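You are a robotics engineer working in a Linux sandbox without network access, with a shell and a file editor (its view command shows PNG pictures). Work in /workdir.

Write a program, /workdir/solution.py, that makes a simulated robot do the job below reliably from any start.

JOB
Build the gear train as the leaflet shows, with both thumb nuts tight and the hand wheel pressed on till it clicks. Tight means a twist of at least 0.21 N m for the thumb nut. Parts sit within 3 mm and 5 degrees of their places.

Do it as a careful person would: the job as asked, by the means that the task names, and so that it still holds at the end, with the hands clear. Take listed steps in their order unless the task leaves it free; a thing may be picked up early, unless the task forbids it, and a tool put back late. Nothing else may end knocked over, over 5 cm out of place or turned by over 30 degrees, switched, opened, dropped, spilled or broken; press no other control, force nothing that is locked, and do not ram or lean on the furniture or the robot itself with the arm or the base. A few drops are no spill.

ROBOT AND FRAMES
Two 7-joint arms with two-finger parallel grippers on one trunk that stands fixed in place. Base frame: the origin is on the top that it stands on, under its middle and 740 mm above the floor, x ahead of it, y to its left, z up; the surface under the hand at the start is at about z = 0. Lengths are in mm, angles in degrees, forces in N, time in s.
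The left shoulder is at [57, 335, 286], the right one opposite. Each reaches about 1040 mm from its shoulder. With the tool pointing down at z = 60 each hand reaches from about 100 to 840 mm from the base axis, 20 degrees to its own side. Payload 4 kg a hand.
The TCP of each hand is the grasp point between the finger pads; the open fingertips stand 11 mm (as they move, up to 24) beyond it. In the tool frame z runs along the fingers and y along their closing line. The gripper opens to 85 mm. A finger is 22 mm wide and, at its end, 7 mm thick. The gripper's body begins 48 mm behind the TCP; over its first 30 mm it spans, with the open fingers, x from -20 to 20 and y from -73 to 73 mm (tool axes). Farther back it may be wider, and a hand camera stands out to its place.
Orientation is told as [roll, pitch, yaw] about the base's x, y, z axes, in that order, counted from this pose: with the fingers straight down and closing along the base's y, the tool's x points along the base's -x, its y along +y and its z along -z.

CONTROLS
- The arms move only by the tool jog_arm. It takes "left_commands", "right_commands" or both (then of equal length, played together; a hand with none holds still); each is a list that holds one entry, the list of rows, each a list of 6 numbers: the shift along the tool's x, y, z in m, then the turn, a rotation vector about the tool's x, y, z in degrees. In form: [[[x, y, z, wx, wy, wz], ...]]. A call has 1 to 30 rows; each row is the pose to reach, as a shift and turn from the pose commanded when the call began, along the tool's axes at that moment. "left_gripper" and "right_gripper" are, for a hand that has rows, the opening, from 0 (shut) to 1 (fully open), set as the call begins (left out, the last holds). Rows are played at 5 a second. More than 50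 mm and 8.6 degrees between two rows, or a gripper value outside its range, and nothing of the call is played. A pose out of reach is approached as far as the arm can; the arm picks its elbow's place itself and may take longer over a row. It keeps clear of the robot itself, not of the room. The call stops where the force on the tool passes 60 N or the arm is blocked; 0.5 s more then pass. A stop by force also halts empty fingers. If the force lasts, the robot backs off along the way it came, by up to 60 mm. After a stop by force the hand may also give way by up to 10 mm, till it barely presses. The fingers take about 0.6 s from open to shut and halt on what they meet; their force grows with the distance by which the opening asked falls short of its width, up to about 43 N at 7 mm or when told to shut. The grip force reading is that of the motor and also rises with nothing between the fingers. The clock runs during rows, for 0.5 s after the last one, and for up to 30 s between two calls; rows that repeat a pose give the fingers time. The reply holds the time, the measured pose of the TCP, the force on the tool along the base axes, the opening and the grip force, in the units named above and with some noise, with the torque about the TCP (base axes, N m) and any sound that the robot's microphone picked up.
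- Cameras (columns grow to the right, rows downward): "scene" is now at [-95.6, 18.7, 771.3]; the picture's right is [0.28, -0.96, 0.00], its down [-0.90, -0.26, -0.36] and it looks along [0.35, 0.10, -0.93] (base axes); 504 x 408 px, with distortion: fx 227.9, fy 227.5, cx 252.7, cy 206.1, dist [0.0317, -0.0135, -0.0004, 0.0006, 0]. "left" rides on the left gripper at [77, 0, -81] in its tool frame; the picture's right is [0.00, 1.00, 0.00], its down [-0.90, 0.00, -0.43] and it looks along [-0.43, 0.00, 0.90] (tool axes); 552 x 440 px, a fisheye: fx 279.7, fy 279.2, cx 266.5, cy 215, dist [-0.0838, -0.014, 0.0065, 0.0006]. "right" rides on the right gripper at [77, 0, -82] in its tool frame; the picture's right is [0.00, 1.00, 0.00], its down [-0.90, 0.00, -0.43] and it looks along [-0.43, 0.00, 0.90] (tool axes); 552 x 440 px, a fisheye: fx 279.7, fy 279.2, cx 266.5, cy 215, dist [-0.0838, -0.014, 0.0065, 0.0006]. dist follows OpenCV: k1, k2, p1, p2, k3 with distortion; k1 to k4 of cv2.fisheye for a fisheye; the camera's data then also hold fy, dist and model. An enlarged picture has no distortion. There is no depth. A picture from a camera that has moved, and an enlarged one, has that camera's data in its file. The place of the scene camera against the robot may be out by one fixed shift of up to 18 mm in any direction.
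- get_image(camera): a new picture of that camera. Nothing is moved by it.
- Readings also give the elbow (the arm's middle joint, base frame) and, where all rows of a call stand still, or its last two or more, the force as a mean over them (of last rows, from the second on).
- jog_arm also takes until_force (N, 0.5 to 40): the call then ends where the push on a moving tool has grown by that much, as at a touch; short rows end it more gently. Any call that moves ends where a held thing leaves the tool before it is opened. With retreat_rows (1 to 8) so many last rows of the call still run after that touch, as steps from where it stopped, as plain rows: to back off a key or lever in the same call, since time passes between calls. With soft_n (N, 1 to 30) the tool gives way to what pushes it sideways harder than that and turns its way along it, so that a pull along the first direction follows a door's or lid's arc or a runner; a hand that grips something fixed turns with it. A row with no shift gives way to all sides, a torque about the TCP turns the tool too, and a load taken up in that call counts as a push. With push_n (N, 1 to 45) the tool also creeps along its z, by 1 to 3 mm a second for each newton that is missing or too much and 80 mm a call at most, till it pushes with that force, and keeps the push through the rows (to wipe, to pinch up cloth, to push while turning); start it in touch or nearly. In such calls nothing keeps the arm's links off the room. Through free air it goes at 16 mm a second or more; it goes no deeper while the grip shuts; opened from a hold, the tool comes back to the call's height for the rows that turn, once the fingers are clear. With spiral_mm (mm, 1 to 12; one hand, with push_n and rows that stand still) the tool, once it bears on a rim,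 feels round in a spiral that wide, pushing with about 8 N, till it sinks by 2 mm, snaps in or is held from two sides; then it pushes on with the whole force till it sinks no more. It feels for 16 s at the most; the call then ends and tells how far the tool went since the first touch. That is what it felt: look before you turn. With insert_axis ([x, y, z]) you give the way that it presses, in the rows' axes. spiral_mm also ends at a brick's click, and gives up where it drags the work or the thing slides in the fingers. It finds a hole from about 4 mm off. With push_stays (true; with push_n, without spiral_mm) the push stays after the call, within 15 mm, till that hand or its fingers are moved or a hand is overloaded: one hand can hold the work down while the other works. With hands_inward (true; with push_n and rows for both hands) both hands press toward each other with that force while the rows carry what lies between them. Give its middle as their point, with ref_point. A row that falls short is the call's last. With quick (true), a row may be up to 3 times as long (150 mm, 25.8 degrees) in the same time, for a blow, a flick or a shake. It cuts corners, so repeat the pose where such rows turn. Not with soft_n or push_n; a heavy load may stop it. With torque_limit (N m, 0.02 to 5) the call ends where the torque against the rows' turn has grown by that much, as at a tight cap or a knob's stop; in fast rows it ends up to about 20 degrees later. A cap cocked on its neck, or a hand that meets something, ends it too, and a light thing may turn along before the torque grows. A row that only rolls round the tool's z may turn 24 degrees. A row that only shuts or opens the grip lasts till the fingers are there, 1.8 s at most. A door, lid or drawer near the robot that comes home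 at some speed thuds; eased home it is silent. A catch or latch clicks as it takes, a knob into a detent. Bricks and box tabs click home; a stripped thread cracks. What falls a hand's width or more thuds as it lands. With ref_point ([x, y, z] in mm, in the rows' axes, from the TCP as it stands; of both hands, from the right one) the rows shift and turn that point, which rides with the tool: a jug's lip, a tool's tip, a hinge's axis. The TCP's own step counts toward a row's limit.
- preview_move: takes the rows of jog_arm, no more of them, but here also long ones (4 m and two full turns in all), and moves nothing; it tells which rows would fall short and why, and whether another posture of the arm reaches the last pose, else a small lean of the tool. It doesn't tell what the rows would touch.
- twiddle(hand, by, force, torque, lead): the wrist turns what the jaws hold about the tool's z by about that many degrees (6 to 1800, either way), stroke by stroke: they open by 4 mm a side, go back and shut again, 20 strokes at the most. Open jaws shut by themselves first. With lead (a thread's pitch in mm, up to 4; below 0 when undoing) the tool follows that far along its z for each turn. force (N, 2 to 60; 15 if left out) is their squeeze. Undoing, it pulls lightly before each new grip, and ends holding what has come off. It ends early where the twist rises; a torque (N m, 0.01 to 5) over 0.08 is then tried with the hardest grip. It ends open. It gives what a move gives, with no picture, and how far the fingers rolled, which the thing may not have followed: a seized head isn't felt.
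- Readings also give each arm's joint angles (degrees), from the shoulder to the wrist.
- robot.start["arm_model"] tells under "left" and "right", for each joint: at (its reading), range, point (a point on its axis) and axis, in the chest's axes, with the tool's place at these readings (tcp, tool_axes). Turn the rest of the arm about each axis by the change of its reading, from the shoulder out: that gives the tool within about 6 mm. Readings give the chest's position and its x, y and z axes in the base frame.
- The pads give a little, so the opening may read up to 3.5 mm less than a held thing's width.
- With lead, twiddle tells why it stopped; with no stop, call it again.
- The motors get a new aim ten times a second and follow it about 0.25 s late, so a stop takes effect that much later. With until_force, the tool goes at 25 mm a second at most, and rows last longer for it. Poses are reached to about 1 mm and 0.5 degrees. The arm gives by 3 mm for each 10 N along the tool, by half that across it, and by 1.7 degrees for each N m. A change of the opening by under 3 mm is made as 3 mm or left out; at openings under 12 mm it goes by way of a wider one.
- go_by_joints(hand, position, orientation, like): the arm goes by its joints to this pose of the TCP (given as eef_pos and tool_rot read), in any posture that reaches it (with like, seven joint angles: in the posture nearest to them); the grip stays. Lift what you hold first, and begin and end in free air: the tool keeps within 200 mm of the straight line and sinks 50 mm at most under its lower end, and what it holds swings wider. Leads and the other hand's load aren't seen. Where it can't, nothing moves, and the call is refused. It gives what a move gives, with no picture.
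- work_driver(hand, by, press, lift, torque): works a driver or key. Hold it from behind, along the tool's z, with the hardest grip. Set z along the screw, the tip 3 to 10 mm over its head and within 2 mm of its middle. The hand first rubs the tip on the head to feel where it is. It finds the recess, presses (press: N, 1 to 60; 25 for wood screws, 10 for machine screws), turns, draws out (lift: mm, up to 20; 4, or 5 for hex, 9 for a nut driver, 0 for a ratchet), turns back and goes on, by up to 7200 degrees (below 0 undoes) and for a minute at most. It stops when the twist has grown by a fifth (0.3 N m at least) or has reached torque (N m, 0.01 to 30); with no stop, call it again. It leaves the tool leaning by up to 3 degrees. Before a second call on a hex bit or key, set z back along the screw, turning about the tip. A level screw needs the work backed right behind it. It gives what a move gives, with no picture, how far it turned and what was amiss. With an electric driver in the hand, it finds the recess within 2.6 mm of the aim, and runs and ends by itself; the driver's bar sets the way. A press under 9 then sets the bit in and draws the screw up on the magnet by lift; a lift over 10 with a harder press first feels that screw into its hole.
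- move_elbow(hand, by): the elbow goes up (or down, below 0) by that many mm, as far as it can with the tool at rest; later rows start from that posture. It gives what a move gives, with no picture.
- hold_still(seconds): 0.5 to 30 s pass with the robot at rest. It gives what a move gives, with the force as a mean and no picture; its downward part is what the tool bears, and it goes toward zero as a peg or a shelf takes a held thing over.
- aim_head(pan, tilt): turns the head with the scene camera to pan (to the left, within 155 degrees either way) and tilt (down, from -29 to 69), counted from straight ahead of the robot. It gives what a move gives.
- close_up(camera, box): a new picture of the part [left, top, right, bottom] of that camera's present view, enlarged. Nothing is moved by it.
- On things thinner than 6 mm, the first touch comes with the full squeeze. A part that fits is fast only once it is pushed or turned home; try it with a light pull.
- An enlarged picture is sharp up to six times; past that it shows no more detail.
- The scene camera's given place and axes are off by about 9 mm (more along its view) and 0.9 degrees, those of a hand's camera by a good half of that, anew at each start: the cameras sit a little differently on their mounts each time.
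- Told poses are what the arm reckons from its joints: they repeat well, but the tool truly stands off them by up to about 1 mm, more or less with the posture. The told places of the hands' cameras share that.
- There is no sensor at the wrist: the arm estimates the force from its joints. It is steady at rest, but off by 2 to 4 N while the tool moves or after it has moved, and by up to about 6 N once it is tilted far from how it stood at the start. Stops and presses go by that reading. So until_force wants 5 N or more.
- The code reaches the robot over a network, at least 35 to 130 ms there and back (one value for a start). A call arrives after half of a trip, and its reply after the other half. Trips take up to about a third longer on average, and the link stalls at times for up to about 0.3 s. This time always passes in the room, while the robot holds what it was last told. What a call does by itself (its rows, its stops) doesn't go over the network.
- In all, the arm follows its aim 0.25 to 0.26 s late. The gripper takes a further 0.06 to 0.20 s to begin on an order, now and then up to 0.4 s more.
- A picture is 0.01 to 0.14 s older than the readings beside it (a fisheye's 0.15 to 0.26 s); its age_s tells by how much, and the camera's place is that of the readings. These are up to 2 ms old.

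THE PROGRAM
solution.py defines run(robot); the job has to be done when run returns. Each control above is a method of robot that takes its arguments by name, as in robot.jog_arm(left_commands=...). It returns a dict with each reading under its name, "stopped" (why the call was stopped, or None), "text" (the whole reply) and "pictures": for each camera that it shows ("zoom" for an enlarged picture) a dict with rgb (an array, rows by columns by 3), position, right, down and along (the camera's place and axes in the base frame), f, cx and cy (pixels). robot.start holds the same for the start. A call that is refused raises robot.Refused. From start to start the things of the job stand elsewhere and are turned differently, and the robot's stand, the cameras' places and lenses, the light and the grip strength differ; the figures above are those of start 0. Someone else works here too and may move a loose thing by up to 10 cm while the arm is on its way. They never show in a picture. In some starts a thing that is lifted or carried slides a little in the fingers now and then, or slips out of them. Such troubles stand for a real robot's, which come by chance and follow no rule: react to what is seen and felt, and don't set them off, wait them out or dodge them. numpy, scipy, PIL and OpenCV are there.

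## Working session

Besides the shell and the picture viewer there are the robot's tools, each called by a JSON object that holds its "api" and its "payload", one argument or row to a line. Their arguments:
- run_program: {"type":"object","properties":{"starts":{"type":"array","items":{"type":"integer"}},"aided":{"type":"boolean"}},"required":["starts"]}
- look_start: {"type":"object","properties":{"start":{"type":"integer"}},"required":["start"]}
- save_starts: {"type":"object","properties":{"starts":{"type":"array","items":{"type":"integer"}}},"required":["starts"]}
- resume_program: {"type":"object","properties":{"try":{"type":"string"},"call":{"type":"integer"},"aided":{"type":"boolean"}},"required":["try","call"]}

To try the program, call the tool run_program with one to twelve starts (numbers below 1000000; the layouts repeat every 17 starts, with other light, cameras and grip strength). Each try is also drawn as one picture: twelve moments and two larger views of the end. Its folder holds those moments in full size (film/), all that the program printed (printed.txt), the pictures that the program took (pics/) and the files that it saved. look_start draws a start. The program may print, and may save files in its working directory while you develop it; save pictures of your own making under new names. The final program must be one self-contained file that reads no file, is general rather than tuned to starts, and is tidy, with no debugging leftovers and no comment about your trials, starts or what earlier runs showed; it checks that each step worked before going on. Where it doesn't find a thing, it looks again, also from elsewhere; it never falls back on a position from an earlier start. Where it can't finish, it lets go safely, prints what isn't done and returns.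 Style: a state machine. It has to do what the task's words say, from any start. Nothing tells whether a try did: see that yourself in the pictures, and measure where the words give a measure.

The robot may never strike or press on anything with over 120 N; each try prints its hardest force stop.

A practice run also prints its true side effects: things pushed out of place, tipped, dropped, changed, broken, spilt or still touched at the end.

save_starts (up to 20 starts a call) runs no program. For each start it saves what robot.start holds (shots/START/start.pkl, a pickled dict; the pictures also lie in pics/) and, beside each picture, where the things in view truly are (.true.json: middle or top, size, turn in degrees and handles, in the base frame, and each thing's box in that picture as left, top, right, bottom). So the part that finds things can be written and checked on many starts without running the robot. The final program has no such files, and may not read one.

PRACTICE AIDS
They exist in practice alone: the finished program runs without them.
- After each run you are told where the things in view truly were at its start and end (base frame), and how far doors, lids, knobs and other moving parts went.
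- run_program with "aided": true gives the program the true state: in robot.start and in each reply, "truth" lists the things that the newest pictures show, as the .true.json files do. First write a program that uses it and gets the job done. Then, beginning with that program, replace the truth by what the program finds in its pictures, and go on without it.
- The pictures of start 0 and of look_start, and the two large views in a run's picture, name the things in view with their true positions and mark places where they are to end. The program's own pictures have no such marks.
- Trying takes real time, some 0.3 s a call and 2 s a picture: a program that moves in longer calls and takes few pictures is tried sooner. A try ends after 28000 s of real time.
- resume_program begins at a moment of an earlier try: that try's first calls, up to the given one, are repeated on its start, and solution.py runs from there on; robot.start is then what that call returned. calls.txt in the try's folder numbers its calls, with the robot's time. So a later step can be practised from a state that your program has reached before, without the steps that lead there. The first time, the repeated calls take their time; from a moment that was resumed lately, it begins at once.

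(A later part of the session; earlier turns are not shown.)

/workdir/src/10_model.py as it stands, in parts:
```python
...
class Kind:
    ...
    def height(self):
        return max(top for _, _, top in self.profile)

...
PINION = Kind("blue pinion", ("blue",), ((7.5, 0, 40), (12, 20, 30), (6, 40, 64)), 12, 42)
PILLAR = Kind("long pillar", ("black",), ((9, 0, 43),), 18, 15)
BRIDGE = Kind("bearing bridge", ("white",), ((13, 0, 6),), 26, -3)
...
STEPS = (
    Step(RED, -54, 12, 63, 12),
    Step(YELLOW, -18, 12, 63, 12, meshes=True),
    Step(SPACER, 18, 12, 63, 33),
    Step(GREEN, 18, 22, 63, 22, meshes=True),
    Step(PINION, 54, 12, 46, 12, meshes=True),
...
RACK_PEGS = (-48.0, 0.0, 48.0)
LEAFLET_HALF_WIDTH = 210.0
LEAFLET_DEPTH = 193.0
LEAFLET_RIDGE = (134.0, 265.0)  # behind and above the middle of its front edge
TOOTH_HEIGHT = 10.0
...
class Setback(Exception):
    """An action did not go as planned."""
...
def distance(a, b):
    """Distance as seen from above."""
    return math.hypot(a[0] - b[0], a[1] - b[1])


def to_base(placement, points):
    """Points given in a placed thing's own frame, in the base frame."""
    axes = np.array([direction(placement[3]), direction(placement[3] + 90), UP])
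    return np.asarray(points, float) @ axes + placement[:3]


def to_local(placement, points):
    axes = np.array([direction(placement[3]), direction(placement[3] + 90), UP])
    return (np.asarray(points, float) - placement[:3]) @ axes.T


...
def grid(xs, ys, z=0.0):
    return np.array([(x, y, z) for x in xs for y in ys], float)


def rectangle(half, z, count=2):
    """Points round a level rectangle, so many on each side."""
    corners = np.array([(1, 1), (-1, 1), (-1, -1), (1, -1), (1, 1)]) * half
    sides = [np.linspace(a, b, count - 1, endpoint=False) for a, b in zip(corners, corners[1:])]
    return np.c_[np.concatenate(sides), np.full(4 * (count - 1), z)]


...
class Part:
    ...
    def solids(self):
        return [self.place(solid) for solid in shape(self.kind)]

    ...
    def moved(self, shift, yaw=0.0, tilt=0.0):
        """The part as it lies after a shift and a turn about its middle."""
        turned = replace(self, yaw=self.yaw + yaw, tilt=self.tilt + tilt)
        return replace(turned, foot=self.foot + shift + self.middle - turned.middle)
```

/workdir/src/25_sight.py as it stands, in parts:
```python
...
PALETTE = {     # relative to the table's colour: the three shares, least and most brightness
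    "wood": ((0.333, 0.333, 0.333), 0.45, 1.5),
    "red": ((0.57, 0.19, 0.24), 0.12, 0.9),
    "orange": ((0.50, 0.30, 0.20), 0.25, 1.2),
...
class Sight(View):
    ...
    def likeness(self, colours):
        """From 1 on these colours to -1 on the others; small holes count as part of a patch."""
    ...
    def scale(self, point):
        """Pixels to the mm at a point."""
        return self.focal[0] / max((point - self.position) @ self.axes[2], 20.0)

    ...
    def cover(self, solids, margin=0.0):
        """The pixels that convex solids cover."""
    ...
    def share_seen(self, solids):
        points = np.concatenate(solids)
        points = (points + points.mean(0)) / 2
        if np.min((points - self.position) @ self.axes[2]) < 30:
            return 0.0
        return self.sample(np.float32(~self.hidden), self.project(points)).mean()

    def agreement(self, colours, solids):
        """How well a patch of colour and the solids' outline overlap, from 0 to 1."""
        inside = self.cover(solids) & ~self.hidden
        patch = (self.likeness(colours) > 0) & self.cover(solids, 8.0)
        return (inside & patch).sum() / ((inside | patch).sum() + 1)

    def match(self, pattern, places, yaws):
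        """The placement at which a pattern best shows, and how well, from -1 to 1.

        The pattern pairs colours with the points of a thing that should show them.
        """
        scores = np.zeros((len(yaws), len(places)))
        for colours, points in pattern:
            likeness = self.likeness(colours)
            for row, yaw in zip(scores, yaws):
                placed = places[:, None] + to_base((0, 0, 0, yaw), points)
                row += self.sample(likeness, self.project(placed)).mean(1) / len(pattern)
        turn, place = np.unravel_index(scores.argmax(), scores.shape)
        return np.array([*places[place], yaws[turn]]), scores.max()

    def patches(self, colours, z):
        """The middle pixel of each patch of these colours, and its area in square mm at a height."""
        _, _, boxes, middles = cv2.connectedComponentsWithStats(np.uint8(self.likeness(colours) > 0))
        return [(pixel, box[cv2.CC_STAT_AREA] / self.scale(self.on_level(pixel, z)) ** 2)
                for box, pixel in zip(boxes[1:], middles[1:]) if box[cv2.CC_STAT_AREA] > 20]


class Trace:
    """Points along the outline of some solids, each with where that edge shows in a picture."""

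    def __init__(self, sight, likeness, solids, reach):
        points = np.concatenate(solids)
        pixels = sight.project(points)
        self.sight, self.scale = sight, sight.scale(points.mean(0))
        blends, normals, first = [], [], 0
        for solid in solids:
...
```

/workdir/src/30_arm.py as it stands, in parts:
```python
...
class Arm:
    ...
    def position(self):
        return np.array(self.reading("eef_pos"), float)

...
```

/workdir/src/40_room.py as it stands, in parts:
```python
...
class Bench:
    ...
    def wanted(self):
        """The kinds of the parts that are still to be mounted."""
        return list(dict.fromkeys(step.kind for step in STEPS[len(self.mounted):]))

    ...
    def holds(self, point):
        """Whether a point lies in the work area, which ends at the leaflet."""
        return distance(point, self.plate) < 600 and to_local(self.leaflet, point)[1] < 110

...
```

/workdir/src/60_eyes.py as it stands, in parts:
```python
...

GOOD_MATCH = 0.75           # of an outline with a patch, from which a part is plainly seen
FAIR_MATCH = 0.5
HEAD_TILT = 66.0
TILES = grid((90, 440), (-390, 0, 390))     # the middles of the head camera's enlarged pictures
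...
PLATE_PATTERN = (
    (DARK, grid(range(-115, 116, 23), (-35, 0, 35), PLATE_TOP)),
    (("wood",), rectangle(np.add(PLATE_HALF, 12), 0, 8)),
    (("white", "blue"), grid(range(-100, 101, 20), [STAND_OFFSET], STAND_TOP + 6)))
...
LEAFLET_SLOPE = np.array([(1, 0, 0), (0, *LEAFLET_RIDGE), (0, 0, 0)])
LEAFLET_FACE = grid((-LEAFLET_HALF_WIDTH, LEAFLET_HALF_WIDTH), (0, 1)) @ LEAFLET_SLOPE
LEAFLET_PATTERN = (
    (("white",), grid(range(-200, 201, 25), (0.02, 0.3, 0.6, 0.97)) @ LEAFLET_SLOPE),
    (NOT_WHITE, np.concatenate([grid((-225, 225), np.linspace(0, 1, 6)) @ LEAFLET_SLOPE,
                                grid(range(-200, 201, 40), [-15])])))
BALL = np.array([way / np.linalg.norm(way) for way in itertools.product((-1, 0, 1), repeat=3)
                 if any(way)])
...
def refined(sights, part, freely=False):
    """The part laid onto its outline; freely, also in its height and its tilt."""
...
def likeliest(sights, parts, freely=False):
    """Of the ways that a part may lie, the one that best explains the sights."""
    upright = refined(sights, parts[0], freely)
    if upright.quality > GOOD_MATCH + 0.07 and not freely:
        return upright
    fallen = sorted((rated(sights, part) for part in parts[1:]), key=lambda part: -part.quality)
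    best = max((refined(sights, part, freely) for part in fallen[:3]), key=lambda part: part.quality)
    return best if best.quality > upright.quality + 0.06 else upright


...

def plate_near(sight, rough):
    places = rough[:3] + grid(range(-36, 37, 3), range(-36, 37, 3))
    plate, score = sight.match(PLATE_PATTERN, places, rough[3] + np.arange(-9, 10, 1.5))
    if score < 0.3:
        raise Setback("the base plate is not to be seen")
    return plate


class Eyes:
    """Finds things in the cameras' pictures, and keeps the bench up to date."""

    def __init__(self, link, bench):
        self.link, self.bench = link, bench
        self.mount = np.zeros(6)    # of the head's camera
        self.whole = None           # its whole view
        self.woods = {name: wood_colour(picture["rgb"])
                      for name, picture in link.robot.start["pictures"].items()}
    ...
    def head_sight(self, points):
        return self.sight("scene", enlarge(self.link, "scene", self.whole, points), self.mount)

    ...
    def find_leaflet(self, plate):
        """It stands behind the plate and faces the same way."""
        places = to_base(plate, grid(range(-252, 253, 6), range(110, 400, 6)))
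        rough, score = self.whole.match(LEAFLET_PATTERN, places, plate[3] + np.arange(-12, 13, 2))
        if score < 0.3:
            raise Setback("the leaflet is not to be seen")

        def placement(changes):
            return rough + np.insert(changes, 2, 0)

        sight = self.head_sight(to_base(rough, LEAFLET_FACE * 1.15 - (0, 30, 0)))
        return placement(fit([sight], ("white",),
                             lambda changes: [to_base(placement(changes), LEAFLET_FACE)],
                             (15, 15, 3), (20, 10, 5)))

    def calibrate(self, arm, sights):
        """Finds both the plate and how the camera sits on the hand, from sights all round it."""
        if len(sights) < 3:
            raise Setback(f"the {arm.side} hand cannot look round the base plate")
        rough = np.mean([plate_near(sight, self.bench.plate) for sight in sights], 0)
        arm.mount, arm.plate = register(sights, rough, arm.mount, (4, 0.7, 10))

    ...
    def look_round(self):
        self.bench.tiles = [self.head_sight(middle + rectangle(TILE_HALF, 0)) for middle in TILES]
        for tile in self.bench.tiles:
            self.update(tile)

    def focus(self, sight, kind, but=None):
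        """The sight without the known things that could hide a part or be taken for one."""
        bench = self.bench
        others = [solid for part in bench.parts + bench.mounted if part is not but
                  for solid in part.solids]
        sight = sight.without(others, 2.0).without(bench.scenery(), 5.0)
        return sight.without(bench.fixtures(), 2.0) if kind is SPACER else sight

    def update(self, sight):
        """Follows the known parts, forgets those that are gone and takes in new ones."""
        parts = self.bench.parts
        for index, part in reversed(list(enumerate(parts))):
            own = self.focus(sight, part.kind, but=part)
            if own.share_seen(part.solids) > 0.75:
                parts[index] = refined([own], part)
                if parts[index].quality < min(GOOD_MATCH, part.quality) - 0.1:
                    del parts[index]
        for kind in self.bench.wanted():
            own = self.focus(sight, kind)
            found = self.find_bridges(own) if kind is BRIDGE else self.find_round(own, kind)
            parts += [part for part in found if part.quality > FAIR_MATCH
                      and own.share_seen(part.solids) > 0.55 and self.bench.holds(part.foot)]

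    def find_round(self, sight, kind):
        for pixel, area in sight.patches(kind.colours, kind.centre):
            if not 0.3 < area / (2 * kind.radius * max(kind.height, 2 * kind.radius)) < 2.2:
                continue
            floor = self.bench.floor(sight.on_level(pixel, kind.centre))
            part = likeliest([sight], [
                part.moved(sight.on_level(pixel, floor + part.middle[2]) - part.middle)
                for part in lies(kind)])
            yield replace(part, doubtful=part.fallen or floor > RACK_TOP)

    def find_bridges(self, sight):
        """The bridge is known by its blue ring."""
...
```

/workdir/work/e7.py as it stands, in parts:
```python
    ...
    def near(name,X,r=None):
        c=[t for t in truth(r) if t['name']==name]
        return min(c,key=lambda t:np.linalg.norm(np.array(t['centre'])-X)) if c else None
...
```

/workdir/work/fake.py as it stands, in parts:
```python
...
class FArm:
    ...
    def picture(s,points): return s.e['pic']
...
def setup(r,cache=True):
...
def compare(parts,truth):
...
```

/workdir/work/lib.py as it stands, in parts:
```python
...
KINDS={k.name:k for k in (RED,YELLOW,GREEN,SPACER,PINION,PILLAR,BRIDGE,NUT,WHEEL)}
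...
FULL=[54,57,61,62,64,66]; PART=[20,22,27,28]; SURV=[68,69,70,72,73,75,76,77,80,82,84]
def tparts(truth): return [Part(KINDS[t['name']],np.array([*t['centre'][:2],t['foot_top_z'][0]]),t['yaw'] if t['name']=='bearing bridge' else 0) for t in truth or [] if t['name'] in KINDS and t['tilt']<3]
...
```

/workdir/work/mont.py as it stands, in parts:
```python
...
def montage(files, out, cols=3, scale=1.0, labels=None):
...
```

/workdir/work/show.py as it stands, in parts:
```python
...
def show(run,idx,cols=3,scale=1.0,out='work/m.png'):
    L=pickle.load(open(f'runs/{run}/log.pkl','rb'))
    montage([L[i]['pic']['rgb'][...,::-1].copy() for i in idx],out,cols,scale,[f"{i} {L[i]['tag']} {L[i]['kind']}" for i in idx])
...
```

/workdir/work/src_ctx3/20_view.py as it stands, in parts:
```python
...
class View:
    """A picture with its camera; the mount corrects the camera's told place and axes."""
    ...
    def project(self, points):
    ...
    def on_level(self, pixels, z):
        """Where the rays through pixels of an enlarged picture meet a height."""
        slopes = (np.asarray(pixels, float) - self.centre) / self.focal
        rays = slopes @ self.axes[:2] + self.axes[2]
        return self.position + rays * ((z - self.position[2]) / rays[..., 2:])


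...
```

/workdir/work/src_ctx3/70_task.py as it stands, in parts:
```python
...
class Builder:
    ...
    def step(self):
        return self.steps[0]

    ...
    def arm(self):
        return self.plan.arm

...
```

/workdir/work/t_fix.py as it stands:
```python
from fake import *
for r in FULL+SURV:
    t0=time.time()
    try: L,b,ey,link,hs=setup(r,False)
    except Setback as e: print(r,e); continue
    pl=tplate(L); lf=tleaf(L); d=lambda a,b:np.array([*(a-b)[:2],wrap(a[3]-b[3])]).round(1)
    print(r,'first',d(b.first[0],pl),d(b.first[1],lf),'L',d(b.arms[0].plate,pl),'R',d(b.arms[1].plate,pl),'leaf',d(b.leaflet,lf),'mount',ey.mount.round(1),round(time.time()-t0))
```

```bash
cd /workdir; python3 - <<'E'
s=open('src/10_model.py').read()
s=s.replace("LEAFLET_DEPTH = 193.0","LEAFLET_DEPTH = 190.0").replace("(134.0, 265.0)","(150.0, 260.0)").replace("LEAFLET_HALF_WIDTH = 210.0","LEAFLET_HALF_WIDTH = 211.0")
open('src/10_model.py','w').write(s)
s=open('src/60_eyes.py').read()
a=s.index('LEAFLET_PATTERN = ('); b=s.index('BALL =')
s=s[:a]+'''LEAFLET_PATTERN = (
    (("white",), (rectangle((200, 0.47), 0, 15) + (0, 0.5, 0)) @ LEAFLET_SLOPE),
    (("white", "grey"), grid(range(-180, 181, 30), (0.1, 0.2, 0.5, 0.8)) @ LEAFLET_SLOPE),
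    (("wood",), (rectangle((224, 0.54), 0, 15) + (0, 0.5, 0)) @ LEAFLET_SLOPE))
'''+s[b:]
a=s.index('def plate_near('); b=s.index('class Eyes:')
s=s[:a]+'''def near(sight, pattern, rough, name):
    """A thing's placement, in a closer sight than the one that gave its rough placement."""
    places = rough[:3] + grid(range(-36, 37, 3), range(-36, 37, 3))
    placement, score = sight.match(pattern, places, rough[3] + np.arange(-9, 10, 1.5))
    if score < 0.3:
        raise Setback(f"the {name} is not to be seen")
    return placement


'''+s[b:]
s=s.replace("plate_near(sight, rough)",'near(sight, PLATE_PATTERN, rough, "plate")').replace("plate_near(sight, self.bench.plate)",'near(sight, PLATE_PATTERN, self.bench.plate, "plate")')
a=s.index('        rough, score = self.whole.match(LEAFLET_PATTERN'); b=s.index('        return placement(fit([sight], ("white",)')
s=s[:a]+'''        rough, _ = self.whole.match(LEAFLET_PATTERN, places, plate[3] + np.arange(-12, 13, 2))
        sight = self.head_sight(to_base(rough, LEAFLET_FACE * 1.2 - (0, 40, 0)))
        rough = near(sight, LEAFLET_PATTERN, rough, "leaflet")

        def placement(changes):
            return rough + np.insert(changes, 2, 0)

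'''+s[b:]
s=s.replace("(15, 15, 3), (20, 10, 5)))","(10, 10, 2), (10, 5, 3)))")
s=s.replace("    if score < 0.3:\n        raise Setback(f\"the {name}","    near.last = score\n    if score < 0.3:\n        raise Setback(f\"the {name}")
open('src/60_eyes.py','w').write(s)
s=open('work/lib.py').read()
s=s.replace("-96.5*","-93.5*")
open('work/lib.py','w').write(s)
s=open('work/t_fix.py').read()
s=s.replace("'mount',ey.mount.round(1)","round(near.last,2)")
open('work/t_fix.py','w').write(s)
E
cd work; python3 t_fix.py; sed -i '/near.last/d' ../src/60_eyes.py; sed -i 's/,round(near.last,2)//' t_fix.py
cat > t_stock.py <<'E'
from fake import *
for r in [int(a) for a in sys.argv[1:]] or FULL+SURV:
    t0=time.time(); L,b,ey,link,hs=setup(r)
    link.queue=L[1:7]; ey.look_round()
    print(r,compare(b.parts,L[0]['truth']),round(time.time()-t0,1))
E
python3 t_stock.py
```

```text
54 first [-2.9 -9.4  1. ] [ 3.6 -6.6  2.5] L [-0.7  0.1  0. ] R [-0.6  0.5  0.2] leaf [4.8 1.  1.2] 0.93 4
57 first [ 3.1 10.3  0.6] [2.3 7.2 0.3] L [-0.5 -0.6 -0. ] R [-0.1 -0.9 -0. ] leaf [ 6.  -2.5 -0.2] 0.86 4
61 first [ -7.1 -17.2  -0.9] [ -9.1 -14.9  -0.9] L [-0.3 -0.1 -0.4] R [-0.3 -0.5  0.6] leaf [4.4 1.9 0.2] 0.87 5
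62 first [-8.2 -3.9 -0. ] [-12.8  -1.5  -0.1] L [-0.4  0.1 -0.2] R [-0.3 -0.6 -0.4] leaf [ 1.1  3.1 -0.6] 0.92 5
64 first [ 8.4 -1.1  0.7] [17.3  0.1  1. ] L [-1.6 -0.1 -0.5] R [-0.  -1.1 -0.1] leaf [ 2.3  1.3 -0.1] 0.97 5
66 first [-12.3 -12.3  -0.1] [-14.3 -10.8   0.2] L [-0.4 -0.1 -0.2] R [-1.  -0.5 -0.5] leaf [ 2.4  0.5 -0.2] 0.94 4
68 first [ 5.1 -5.9 -0.3] [ 8.7 -2.6 -0.8] L [-0.8  0.  -0.4] R [-0.3 -0.1  0.3] leaf [ 2.5  3.9 -0.5] 0.87 4
69 first [-5.4 10.   0.3] [ 2.3 12.1  0.3] L [-0.2 -0.1 -0.5] R [-1.5 -0.2 -0.1] leaf [ 2.2  1.6 -0.3] 0.86 4
70 first [14.2  0.4  0.3] [17.3  2.8  0.2] L [0.2 1.3 0.5] R [ 1.1  0.7 -0.3] leaf [ 3.1  2.6 -0. ] 0.91 4
72 first [-19.1   8.7   0.1] [-22.4   2.4  -0. ] L [-0.8 -0.6  0.5] R [-0.7 -0.9 -0.4] leaf [ 2.  -2.5  0.3] 0.9 4
73 first [ 8.7 -4.5 -0.1] [16.8 -4.5  0.1] L [-0.5  0.3 -0.3] R [-0.4  0.2 -0. ] leaf [ 6.5 -1.1 -0.2] 0.87 4
75 first [-11.5  10.2   0.1] [-18.6  16.    0.1] L [-0.5 -0.8  0.2] R [-0.  -1.7  0.7] leaf [2.1 3.  0.4] 0.92 4
76 first [ 9.3 11.2 -0.3] [ 6.  17.3 -1.1] L [-1.  -0.2 -0.4] R [-0.4 -0.4  0. ] leaf [-0.8  4.1 -0.8] 0.84 5
77 first [11.3 -2.6  0.3] [20.8 -3.5  0.2] L [0.7 0.1 0.3] R [ 0.3  0.1 -0.1] leaf [4.7 0.8 0.1] 0.91 4
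80 first [ -6.4 -18.8  -1.1] [ -9.9 -16.7  -1.1] L [-0.5 -0.5 -0.1] R [-0.2 -0.4  0.3] leaf [4.5 2.2 0.2] 0.92 4
82 first [-10.5   0.2   0.1] [-17.    5.3  -0.3] L [-1.  -0.5  0.2] R [ 0.6 -0.2  0.7] leaf [ 3.3  4.2 -0. ] 0.87 4
84 first [ -2.5 -14.4  -0. ] [ -4.4 -10.   -0.1] L [-0.3  0.6 -0.4] R [-0.5  0.4 -0.1] leaf [ 2.1  2.4 -0.3] 0.91 4
54 red 1/81 yel 5/73 gre 4/83 sho 5/84T90? pin 2/79 lon 1/67 lon 1/69 bea 2/88 thu 2/86 thu 2/86 han 12/86T90? FALSE short spacer[330. 271.   0.] 0.83 T0 1.9
57 red 2/82 yel 1/91 gre 1/86 sho 2/89 pin 1/77 lon 1/74 lon 0/72 bea 3/92 thu 2/83 thu 1/86 han 2/78 FALSE short spacer[ 241. -213.    0.] 0.80 T0 1.8
61 red 2/80 yel 1/92 gre 23/91T90? sho 1/87 MISS blue pinion[136.  41.   0.] lon 1/71 lon 1/52 bea 1/89 thu 1/95 MISS thumb nut[ 87. -27.   0.] han 12/87T90? 2.1
62 red 2/78 yel 2/88 gre 3/84 sho 0/83 MISS blue pinion[  43. -180.    0.] lon 2/71 lon 1/65 bea 1/89 thu 2/82 thu 3/89T90? han 7/85T55? 2.2
64 red 1/83 yel 2/90 gre 1/85 sho 7/89T90? pin 3/75 lon 1/67 lon 2/55 bea 1/91 thu 1/86 thu 2/84 han 13/88T90? FALSE short spacer[ 227. -134.    0.] 0.55 T0 1.7
66 red 2/83 yel 1/95 gre 5/83 sho 1/83 MISS blue pinion[  66. -150.    0.] lon 1/73 lon 1/51 bea 1/91 thu 0/87 thu 2/88 han 1/82 1.6
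68 red 2/79 yel 2/92 gre 2/84 sho 0/88 MISS blue pinion[ 39. 121.   0.] MISS long pillar[133. 128.   0.] lon 3/60 bea 1/92 thu 2/85 thu 3/87 han 14/86T90? FALSE long pillar[-43.  18.   9.] 0.52 T90 1.9
69 red 2/80 yel 1/92 gre 2/83 sho 7/89T90? pin 1/77 lon 3/50 MISS long pillar[135. 141.   0.] bea 0/91 thu 2/86 thu 2/84 han 15/87T90? 1.7
70 red 1/82 yel 2/91 gre 0/84 sho 4/84T90? pin 1/76 MISS long pillar[ 89. -19.   0.] MISS long pillar[113. 118.   0.] bea 2/89 thu 3/82 thu 2/85 han 13/86T90? 1.5
72 red 1/81 yel 2/90 gre 2/85 sho 2/89 pin 1/70 lon 1/71 lon 1/71 bea 2/92 thu 1/82 thu 1/84 han 1/78 2.2
73 red 1/87 yel 2/78 gre 1/85 sho 1/89 pin 2/71 lon 2/66 lon 2/66 bea 2/93 thu 3/82 thu 1/85 han 14/85T90? FALSE long pillar[ 93. -21.   9.] 0.72 T90 FALSE long pillar[-83.  33.   9.] 0.58 T90 2.0
75 red 3/81 yel 3/93 gre 2/84 sho 7/90T90? MISS blue pinion[   2. -109.    0.] lon 2/60 lon 1/70 bea 1/90 thu 2/86 thu 4/85 han 10/86T90? 1.7
76 red 2/79 yel 2/91 gre 1/84 sho 7/86T90? pin 1/64 MISS long pillar[ 26. -81.   0.] MISS long pillar[131.  26.   0.] bea 0/89 thu 10/84T90? thu 11/87T90? han 8/84T90? 2.0
77 red 2/79 yel 1/88 gre 1/83 sho 5/87T90? pin 1/64 lon 2/68 lon 2/53 bea 3/91 thu 3/82 thu 3/86 han 10/85T55? 1.6
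80 red 1/82 yel 2/90 gre 1/85 sho 1/83 pin 0/72 MISS long pillar[102. 121.   0.] lon 1/71 bea 2/90 thu 2/83 thu 2/85 han 2/80 2.0
82 red 3/78 yel 3/88 gre 2/85 sho 2/78 MISS blue pinion[ 77. 104.   0.] lon 1/62 lon 3/47 bea 2/90 thu 3/81 thu 1/85 han 15/86T90? 1.9
84 red 4/77 yel 1/89 gre 3/82 sho 7/88T90? MISS blue pinion[ 84. 133.   0.] lon 1/68 lon 4/59 bea 2/91 thu 2/84 thu 2/82 han 12/86T55? FALSE long pillar[-63.  27.  -0.] 0.51 T-0 2.2
```

```bash
cd /workdir/work; cat >> fake.py <<'E'
def crop(s,own,kind,centre,parts=(),half=45,size=200):
    p=s.project(centre); k=size/(2*half*s.scale(centre))
    M=np.array([[k,0,size/2-k*p[0]],[0,k,size/2-k*p[1]]]); W=lambda im,fl=cv2.INTER_CUBIC:cv2.warpAffine(im,M,(size,size),flags=fl)
    im=W(s.rgb[...,::-1].copy()); lk=W(np.float32(own.likeness(kind.colours)),cv2.INTER_LINEAR); hid=W(np.uint8(own.hidden),cv2.INTER_NEAREST)>0
    im[hid]=im[hid]*.6+np.array([90,0,90])
    cv2.drawContours(im,cv2.findContours(np.uint8(lk>0),cv2.RETR_LIST,cv2.CHAIN_APPROX_NONE)[0],-1,(255,255,0),1)
    for part,c in parts:
        for so in part.solids: cv2.polylines(im,[cv2.convexHull(np.int32(np.round(s.project(so)@M[:,:2].T+M[:,2])))],True,c,1)
    return im
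E
cat > t_crop.py <<'E'
from fake import *
ims=[];lab=[]
cases=[(61,'blue pinion',0),(62,'blue pinion',0),(66,'blue pinion',0),(68,'blue pinion',0),(75,'blue pinion',0),(77,'blue pinion',0),(61,'thumb nut',1),
(68,'long pillar',0),(69,'long pillar',1),(70,'long pillar',0),(76,'long pillar',0),(76,'long pillar',1),(82,'long pillar',1),(54,'long pillar',0),
(54,'hand wheel',0),(62,'hand wheel',0),(68,'hand wheel',0),(76,'thumb nut',0),(61,'green gear',0),(64,'short spacer',0),(84,'short spacer',0),
(54,'short spacer',(330,271,0)),(57,'short spacer',(241,-213,0)),(73,'long pillar',(93,-21,9)),(73,'long pillar',(-83,33,9))]
for r,n,i in cases:
    L,b,ey,link,hs=setup(r); k=KINDS[n]
    t=[p for p in tparts(L[0]['truth']) if p.kind is k][i] if isinstance(i,int) else Part(k,np.array(i,float))
    e=min(L[1:7],key=lambda e:np.abs(View(e['pic']).project(t.middle)-(252,204)).max())
    s=ey.sight('scene',e['pic'],ey.mount)
    ims.append(crop(s,ey.focus(s,k),k,t.middle,[(t,(0,255,0))])); lab.append(f'{r} {n[-6:]}')
montage(ims,'m.png',7,1.0,lab)
E
python3 t_crop.py
```

```text
(no output)
```

View /workdir/work/m.png

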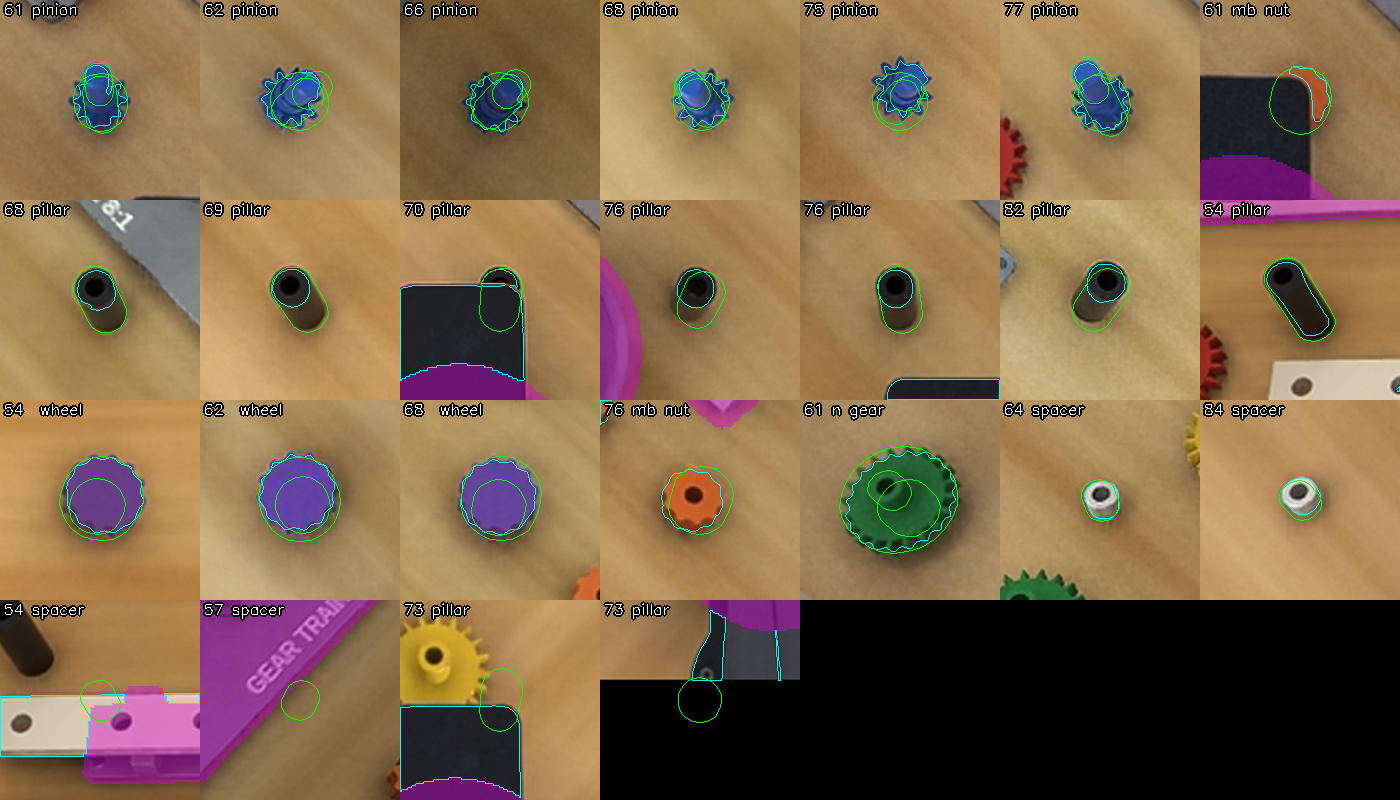

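```bash
cd /workdir/work; cat > t_blk.py <<'E'
from fake import *
for r in FULL+SURV[:6]:
    L,b,ey,link,hs=setup(r); row=f'{r}'
    for mode in('scene','hand'):
        I=[];O=[]
        for e in (L[1:7] if mode=='scene' else [e for e in L if e['tag']=='confirm' and e['kind']=='long pillar']):
            s=ey.sight('scene',e['pic'],ey.mount) if mode=='scene' else hs(e)
            rel=s.rgb/ey.woods[e['cam']]+0.08*np.array(NEUTRAL); lev=rel.mean(2)
            for t in tparts(e['truth']):
                if t.kind is PILLAR and s.share_seen(t.solids)>.95 and abs(t.foot[1])>50 and t.foot[2]<1:
                    c=s.cover(t.solids); k=max(1,round(3*s.scale(t.foot)))
                    I+=list(lev[cv2.erode(np.uint8(c),np.ones((2*k+1,)*2))>0]); O+=list(lev[s.cover(t.solids,7)&~s.cover(t.solids,3.5)&~s.hidden])
        if I: row+=f' {mode} in {np.percentile(I,[10,50,75,90,97])} out {np.percentile(O,[2,10,50])}'
    print(row)
E
python3 t_blk.py
```

```text
54 scene in [0.07 0.26 0.28 0.33 0.35] out [0.72 0.75 0.86] hand in [0.04 0.31 0.34 0.37 0.4 ] out [0.76 0.81 0.94]
57 scene in [0.05 0.23 0.25 0.28 0.31] out [0.72 0.77 0.88] hand in [0.05 0.28 0.32 0.38 0.42] out [0.76 0.8  0.88]
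61 scene in [0.08 0.27 0.32 0.45 0.5 ] out [0.75 0.79 0.87] hand in [0.05 0.29 0.33 0.36 0.39] out [0.63 0.82 0.92]
62 scene in [0.05 0.25 0.29 0.33 0.36] out [0.66 0.71 0.83] hand in [0.04 0.26 0.3  0.34 0.37] out [0.7  0.76 0.85]
64 scene in [0.04 0.31 0.33 0.36 0.39] out [0.72 0.76 0.88] hand in [0.05 0.31 0.37 0.42 0.46] out [0.54 0.81 0.94]
66 scene in [0.04 0.27 0.3  0.32 0.35] out [0.56 0.73 0.86] hand in [0.05 0.27 0.31 0.34 0.38] out [0.68 0.74 0.9 ]
68 scene in [0.05 0.32 0.36 0.39 0.42] out [0.76 0.8  0.89]
69 scene in [0.05 0.31 0.34 0.37 0.4 ] out [0.72 0.77 0.87]
70 scene in [0.04 0.33 0.37 0.4  0.43] out [0.81 0.83 0.89]
72 scene in [0.07 0.26 0.29 0.32 0.36] out [0.57 0.72 0.89]
73 scene in [0.17 0.27 0.3  0.33 0.36] out [0.8  0.84 0.96]
75 scene in [0.05 0.32 0.35 0.37 0.4 ] out [0.8  0.84 0.93]
```

```bash
cd /workdir; python3 - <<'E'
s=open('src/10_model.py').read()
s=s.replace('"long pillar", ("black",)','"long pillar", ("black", "murky")')
open('src/10_model.py','w').write(s)
s=open('src/25_sight.py').read()
s=s.replace('''"wood": ((0.333, 0.333, 0.333), 0.45, 1.5),
''','''"wood": ((0.333, 0.333, 0.333), 0.62, 1.5),
    "murky": ((0.333, 0.333, 0.333), 0.0, 0.42),
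''')
a=s.index('    def agreement('); b=s.index('    def match(')
s=s[:a]+'''    def agreement(self, colours, solids):
        """How well a patch of colour and the solids overlap, from 0 to 1, their very edge aside."""
        inside = self.cover(solids)
        width = 2 * max(1, round(0.7 * self.scale(solids[0].mean(0)))) + 1
        edge = cv2.morphologyEx(np.uint8(inside), cv2.MORPH_GRADIENT, np.ones((width, width))) > 0
        counted = self.cover(solids, 8.0) & ~edge & ~self.hidden
        inside, patch = inside[counted], self.likeness(colours)[counted] > 0
        return (inside & patch).sum() / ((inside | patch).sum() + 1)

'''+s[b:]
a=s.index('    def patches('); b=s.index('class Trace:')
s=s[:a]+'''    def patches(self, colours, z):
        """The middle pixel of each whole patch of these colours, and its area at a height."""
        _, labels, boxes, middles = cv2.connectedComponentsWithStats(
            np.uint8(self.likeness(colours) > 0))
        cut = {0, *labels[[0, -1]].ravel(), *labels[:, [0, -1]].ravel()}
        return [(pixel, area / self.scale(self.on_level(pixel, z)) ** 2)
                for label, (pixel, area) in enumerate(zip(middles, boxes[:, cv2.CC_STAT_AREA]))
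                if area > 20 and label not in cut]


'''+s[b:]
open('src/25_sight.py','w').write(s)
s=open('src/60_eyes.py').read()
s=s.replace("GOOD_MATCH = 0.75 ","GOOD_MATCH = 0.85 ").replace("FAIR_MATCH = 0.5","FAIR_MATCH = 0.6")
s=s.replace("if upright.quality > GOOD_MATCH + 0.07 and not freely:","if upright.quality > GOOD_MATCH and not freely:")
s=s.replace("if not 0.3 < area / (2 * kind.radius * max(kind.height, 2 * kind.radius)) < 2.2:","if not kind.radius ** 2 < area < 4 * kind.radius * (kind.height + kind.radius):")
open('src/60_eyes.py','w').write(s)
s=open('src/40_room.py').read()
s=s.replace('''        """The kinds of the parts that are still to be mounted."""
        return list(dict.fromkeys(step.kind for step in STEPS[len(self.mounted):]))''','''        """The kinds of the parts that are still to be mounted, the widest first."""
        kinds = dict.fromkeys(step.kind for step in STEPS[len(self.mounted):])
        return sorted(kinds, key=lambda kind: -kind.radius)''')
open('src/40_room.py','w').write(s)
E
cd work; python3 t_stock.py
```

```text
54 red 1/88 yel 5/77 gre 4/89 sho 1/97 pin 2/90 lon 1/100 lon 0/100 bea 2/94 thu 2/96 thu 2/96 han 2/91 1.6
57 red 2/90 yel 1/98 gre 1/93 sho 2/100 pin 1/89 lon 1/100 lon 0/100 bea 3/100 thu 2/93 thu 1/96 han 2/89 1.9
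61 red 2/88 yel 1/99 gre 3/93 sho 1/100 pin 1/81 lon 1/98 lon 2/94 bea 1/99 thu 1/99 MISS thumb nut[ 87. -27.   0.] han 2/90 1.2
62 red 2/86 yel 2/95 gre 3/90 sho 0/100 pin 4/84 lon 1/100 lon 1/79 bea 1/99 thu 2/93 thu 4/91 han 3/88 1.3
64 red 1/90 yel 2/98 gre 1/92 sho 1/99 pin 3/86 lon 1/98 lon 2/100 bea 1/100 thu 1/98 thu 2/96 han 0/89 1.1
66 red 2/91 yel 1/99 gre 5/90 sho 1/99 pin 3/87 lon 2/100 lon 1/100 MISS bearing bridge[361.  64.  16.] thu 0/97 thu 2/97 han 1/92 FALSE blue pinion[315.  25.   6.] 0.53 T-0 1.4
68 red 2/87 yel 2/98 gre 2/91 sho 0/99 pin 1/81 lon 1/95 lon 3/98 bea 0/100 thu 2/97 thu 3/97 han 1/89 1.6
69 red 2/88 yel 1/99 gre 2/90 sho 1/97 pin 1/88 lon 3/100 lon 1/99 bea 0/100 thu 2/97 thu 2/96 han 1/90 1.1
70 red 1/90 yel 2/98 gre 0/92 sho 1/98 pin 1/87 MISS long pillar[ 89. -19.   0.] lon 1/97 bea 2/98 thu 3/94 thu 2/95 han 2/88 1.3
72 red 1/89 yel 2/97 gre 2/93 sho 2/100 pin 1/83 lon 2/98 lon 1/100 bea 2/99 thu 1/94 thu 1/95 han 1/90 2.2
73 red 1/94 yel 7/91T40? gre 1/93 sho 1/99 pin 2/85 lon 1/95 lon 2/95 bea 2/100 thu 3/94 thu 1/96 han 0/88 1.6
75 red 3/89 yel 3/99 gre 2/91 sho 3/99 pin 5/83 lon 2/97 lon 1/98 bea 1/99 thu 2/97 thu 4/96 han 4/88 1.2
76 red 2/88 yel 2/97 gre 1/91 sho 0/98 pin 1/78 lon 4/96 lon 2/94 bea 0/99 thu 4/95 thu 3/93 han 5/86 1.1
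77 red 2/87 yel 1/96 gre 1/90 sho 1/100 pin 1/77 lon 2/98 lon 2/96 bea 3/100 thu 3/94 thu 3/97 han 1/89 1.2
80 red 1/89 yel 2/97 gre 1/92 sho 1/100 pin 0/86 lon 1/94 lon 1/99 bea 2/99 thu 2/94 thu 2/95 han 2/91 1.1
82 red 3/86 yel 3/96 gre 2/92 sho 2/98 pin 3/83 lon 1/100 lon 4/99 bea 2/99 thu 3/94 thu 1/96 han 3/89 1.3
84 red 4/86 yel 1/97 gre 3/90 sho 2/98 pin 2/81 lon 2/99 lon 4/97 bea 2/100 thu 2/96 thu 2/94 han 3/90 1.3
```

```bash
cd /workdir/work; cat > t_b.py <<'E'
from fake import *
L,b,ey,link,hs=setup(66); ims=[]
t=[p for p in tparts(L[0]['truth']) if p.kind is BRIDGE][0]
for e in L[1:7]:
    s=ey.sight('scene',e['pic'],ey.mount); own=ey.focus(s,BRIDGE)
    print(ey.woods['scene'],s.share_seen(t.solids),[(own.on_level(p,22).round(0),round(a),own.match(BRIDGE_PATTERN,own.on_level([p],22),range(0,360,2))[1].round(2)) for p,a in own.patches(('blue',),22) if a>100],[p.quality for p in ey.find_bridges(own)])
    if s.share_seen(t.solids)>.2: ims.append(crop(s,own,BRIDGE,t.middle,[(t,(0,255,0))],140,400))
montage(ims,'m.png',3,1.0,['']*len(ims))
E
python3 t_b.py
```

```text
[113.  89.  54.] 0.0 [(array([  67., -149.,   22.]), 463, np.float64(0.34))] []
[122.  97.  59.] 0.33333334 [(array([322.,  26.,  22.]), 340, np.float64(0.52)), (array([  67., -149.,   22.]), 459, np.float64(0.34))] [np.float64(0.9988151658767772)]
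[117.  95.  60.] 0.0 [] []
[110.  86.  52.] 0.0 [] []
[110.  85.  51.] 1.0 [(array([322.,  26.,  22.]), 352, np.float64(0.92))] [np.float64(0.9953051643192489)]
[116.  92.  57.] 0.0 [] []
```

View /workdir/work/m.png

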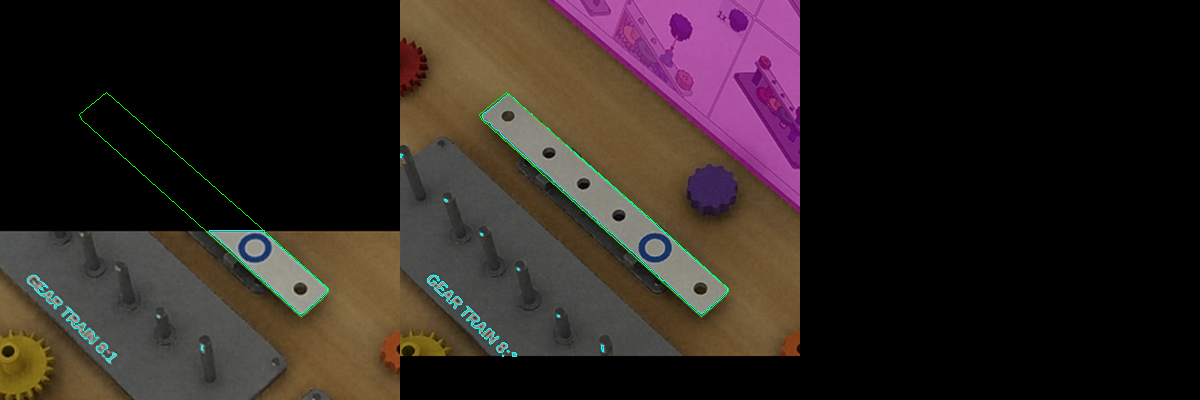

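```bash
cd /workdir; python3 - <<'E'
s=open('src/60_eyes.py').read()
s=s.replace("FAIR_MATCH = 0.6","FAIR_MATCH = 0.68")
s=s.replace('''        for tile in self.bench.tiles:
            self.update(tile)
''','''        self.update(self.bench.tiles)
''')
a=s.index('    def update('); b=s.index('    def find_round(')
s=s[:a]+'''    def update(self, sights):
        """Brings the loose parts up to date, and returns those that the sights show."""
        before = list(self.bench.parts)
        for kind in self.bench.wanted():
            for sight in sights:
                self.follow(sight, kind)
                self.discover(self.focus(sight, kind), kind)
        return [part for part in self.bench.parts if part not in before]

    def follow(self, sight, kind):
        """Finds the known parts again, or forgets them if their places are seen empty."""
        for part in [part for part in self.bench.parts if part.kind is kind]:
            own = self.focus(sight, kind, but=part)
            if own.share_seen(part.solids) > MOSTLY:
                self.bench.parts.remove(part)
                part = refined([own], part)
                if part.quality > FAIR_MATCH:
                    self.bench.parts.append(part)

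    def discover(self, sight, kind):
        found = self.find_bridges(sight) if kind is BRIDGE else self.find_round(sight, kind)
        self.bench.parts += [part for part in found if part.quality > FAIR_MATCH
                             and sight.share_seen(part.solids) > MOSTLY
                             and self.bench.holds(part.foot)]

'''+s[b:]
s=s.replace("HEAD_TILT =","MOSTLY = 0.6                # of a part has to be in sight for it to be judged\nHEAD_TILT =")
open('src/60_eyes.py','w').write(s)
E
cd work; python3 t_stock.py | grep -c . ; python3 t_stock.py | grep -E "MISS|FALSE|T[0-9]"
cat > t_conf.py <<'E'
from fake import *
rng=np.random.default_rng(0); mode=sys.argv[1]; E={}
def mounted(pl,n): return [Part(st.kind,to_base(pl,(st.station,0,st.seat)),pl[3]) for st in STEPS[:n]]
def loose(e,pl): return [p for p in tparts(e['truth']) if not(abs(to_local(pl,p.foot)[0])<115 and abs(to_local(pl,p.foot)[1])<10)]
if __name__=='__main__':
  for r in [int(a) for a in sys.argv[2:]] or FULL:
    L,b,ey,link,hs=setup(r); t0=time.time(); n=0
    for i,e in enumerate(L):
        if e['tag'] not in(('confirm',) if mode=='known' else('confirm','cal')): continue
        s=hs(e); b.mounted=mounted(b.plate,e['step']); T=loose(e,b.plate); n+=1
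        b.parts=[p.moved(np.r_[rng.normal(0,2.5,2),0]) for p in T] if mode=='known' else [p for p in T if p.kind is BRIDGE and s.share_seen(p.solids)<.9]
        seen=ey.update([s]); arm=b.arms[e['cam']=='right']
        for t in T:
            c=[p for p in seen if p.kind is t.kind and distance(p.foot,t.foot)<30]
            target=t.kind.name==e['kind'] and e['tag']=='confirm' and distance(t.foot,s.picture['position'])<170
            if not c:
                if target or s.share_seen(t.solids)>.99 and ey.focus(s,t.kind,None).share_seen(t.solids)>.9: print(r,i,e['tag'],'MISS',t.kind.name,'TARGET'*int(target),round(s.share_seen(t.solids),2))
                continue
            p=c[0]; seen.remove(p); d=(p.foot-t.foot)@arm.axes
            if target: E.setdefault((t.kind.name,arm.position[2]>120),[]).append([*d[:2],p.quality])
            if np.linalg.norm(d)>(2.5 if target else 5) or p.fallen: print(r,i,e['tag'],'OFF',t.kind.name,'TARGET'*int(target),d.round(1),round(p.quality,2),round(p.tilt))
        for p in seen: print(r,i,e['tag'],'FALSE',p.kind.name,p.foot.round(0),round(p.quality,2),round(p.tilt))
    print(r,'s per picture',round((time.time()-t0)/n,2))
  for k,v in sorted(E.items()): v=np.array(v); print(k,len(v),v.mean(0),v.std(0)[:2],v[:,2].min().round(2))
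E
python3 t_conf.py known
```

```text
17
61 red 2/88 yel 2/99 gre 3/93 sho 1/100 pin 1/81 lon 1/98 lon 2/94 bea 1/99 thu 1/99 MISS thumb nut[ 87. -27.   0.] han 2/90 1.3
70 red 1/90 yel 2/98 gre 0/92 sho 1/98 pin 1/87 MISS long pillar[ 89. -19.   0.] lon 1/97 bea 2/98 thu 3/94 thu 2/95 han 2/88 1.1
73 red 1/94 yel 7/91T40? gre 1/93 sho 1/99 pin 2/85 lon 1/95 lon 2/95 bea 2/100 thu 3/94 thu 1/96 han 0/88 1.5
54 38 confirm MISS yellow gear TARGET 0.0
54 45 confirm OFF thumb nut  [-4.   2.8  2.3] 0.83 0
54 46 confirm MISS thumb nut  1.0
54 s per picture 0.18
57 74 confirm MISS thumb nut TARGET 0.0
57 75 confirm MISS thumb nut TARGET 0.0
57 s per picture 0.17
61 40 confirm OFF green gear TARGET [ 2.5 -0.1  0.9] 0.9 0
61 s per picture 0.16
62 s per picture 0.15
64 33 confirm OFF short spacer TARGET [-2.4  0.9 -0. ] 0.99 0
64 51 confirm MISS long pillar TARGET 0.0
64 52 confirm MISS long pillar TARGET 0.0
64 s per picture 0.17
66 s per picture 0.16
('bearing bridge', np.False_) 6 [-0.43  0.19  1.  ] [0.52 0.45] 1.0
('bearing bridge', np.True_) 6 [-0.5   0.16  1.  ] [0.61 0.47] 1.0
('blue pinion', np.False_) 7 [ 0.04 -0.04  0.85] [0.42 0.36] 0.78
('blue pinion', np.True_) 7 [ 0.03 -0.03  0.85] [0.44 0.31] 0.75
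('green gear', np.False_) 9 [1.34 0.49 0.89] [1.05 0.68] 0.87
('green gear', np.True_) 9 [0.5  0.29 0.9 ] [0.72 0.35] 0.88
('hand wheel', np.False_) 6 [-0.42 -0.03  0.9 ] [0.41 0.59] 0.87
('hand wheel', np.True_) 6 [-1.44 -0.04  0.87] [0.56 0.63] 0.86
('long pillar', np.False_) 13 [-0.03  0.25  0.98] [0.5  0.63] 0.93
('long pillar', np.True_) 13 [-0.04  0.27  0.98] [0.51 0.61] 0.88
('red gear', np.False_) 7 [0.23 0.14 0.9 ] [0.72 0.33] 0.88
('red gear', np.True_) 7 [0.43 0.03 0.89] [0.49 0.32] 0.88
('short spacer', np.False_) 7 [-0.77 -0.04  1.  ] [0.68 0.51] 0.99
('short spacer', np.True_) 7 [-1.05 -0.05  0.99] [0.82 0.62] 0.98
('thumb nut', np.False_) 14 [-1.05 -0.05  0.95] [0.6  0.54] 0.94
('thumb nut', np.True_) 14 [-0.95 -0.16  0.95] [0.49 0.57] 0.93
('yellow gear', np.False_) 7 [1.47 0.3  0.92] [0.56 0.56] 0.91
('yellow gear', np.True_) 8 [0.93 0.1  0.93] [0.56 0.75] 0.92
```

```bash
cd /workdir/work; cat > t_crop2.py <<'E'
from t_conf import *
ims=[];lab=[]
for r in (61,64):
    L,b,ey,link,hs=setup(r); done=set()
    for i,e in enumerate(L):
        if e['tag']=='confirm' and L[i+1]['tag']=='note' and e['kind'] not in done and e['kind'] in('yellow gear','green gear','short spacer','thumb nut','hand wheel','blue pinion'):
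            s=hs(e); k=KINDS[e['kind']]; done.add(e['kind'])
            t=min([p for p in tparts(e['truth']) if p.kind is k],key=lambda p:distance(p.foot,s.position))
            ims.append(crop(s,s,k,t.middle,[(t,(0,255,0))],k.radius*1.4+(12 if k is PINION else 2),230)); lab.append(f'{r} {k.name[-6:]}')
montage(ims,'m.png',6,1.0,lab)
E
python3 t_crop2.py
```

```text
Traceback (most recent call last):
  File "/workdir/work/t_crop2.py", line 1, in <module>
    from t_conf import *
  File "/workdir/work/t_conf.py", line 2, in <module>
    rng=np.random.default_rng(0); mode=sys.argv[1]; E={}
                                       ~~~~~~~~^^^
IndexError: list index out of range
```

View /workdir/work/m.png

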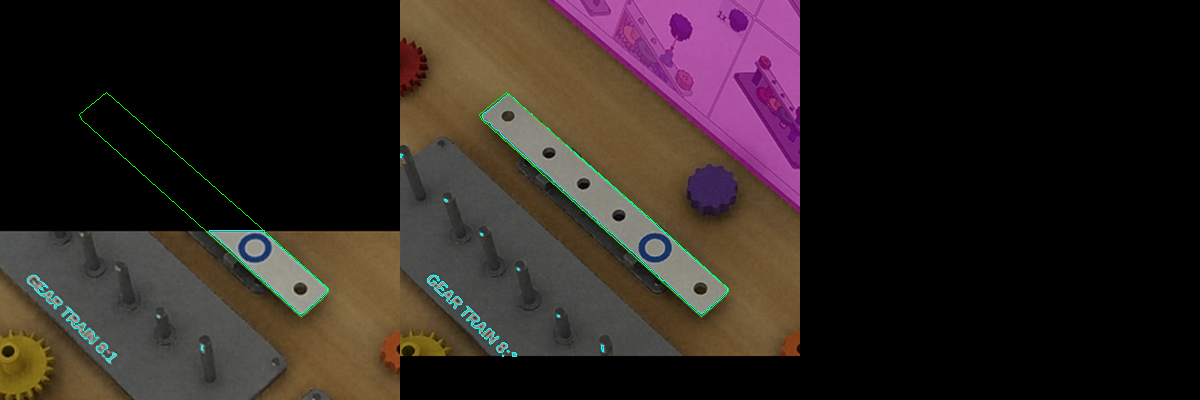

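```bash
cd /workdir/work; python3 t_crop2.py x
```

```text
(no output)
```

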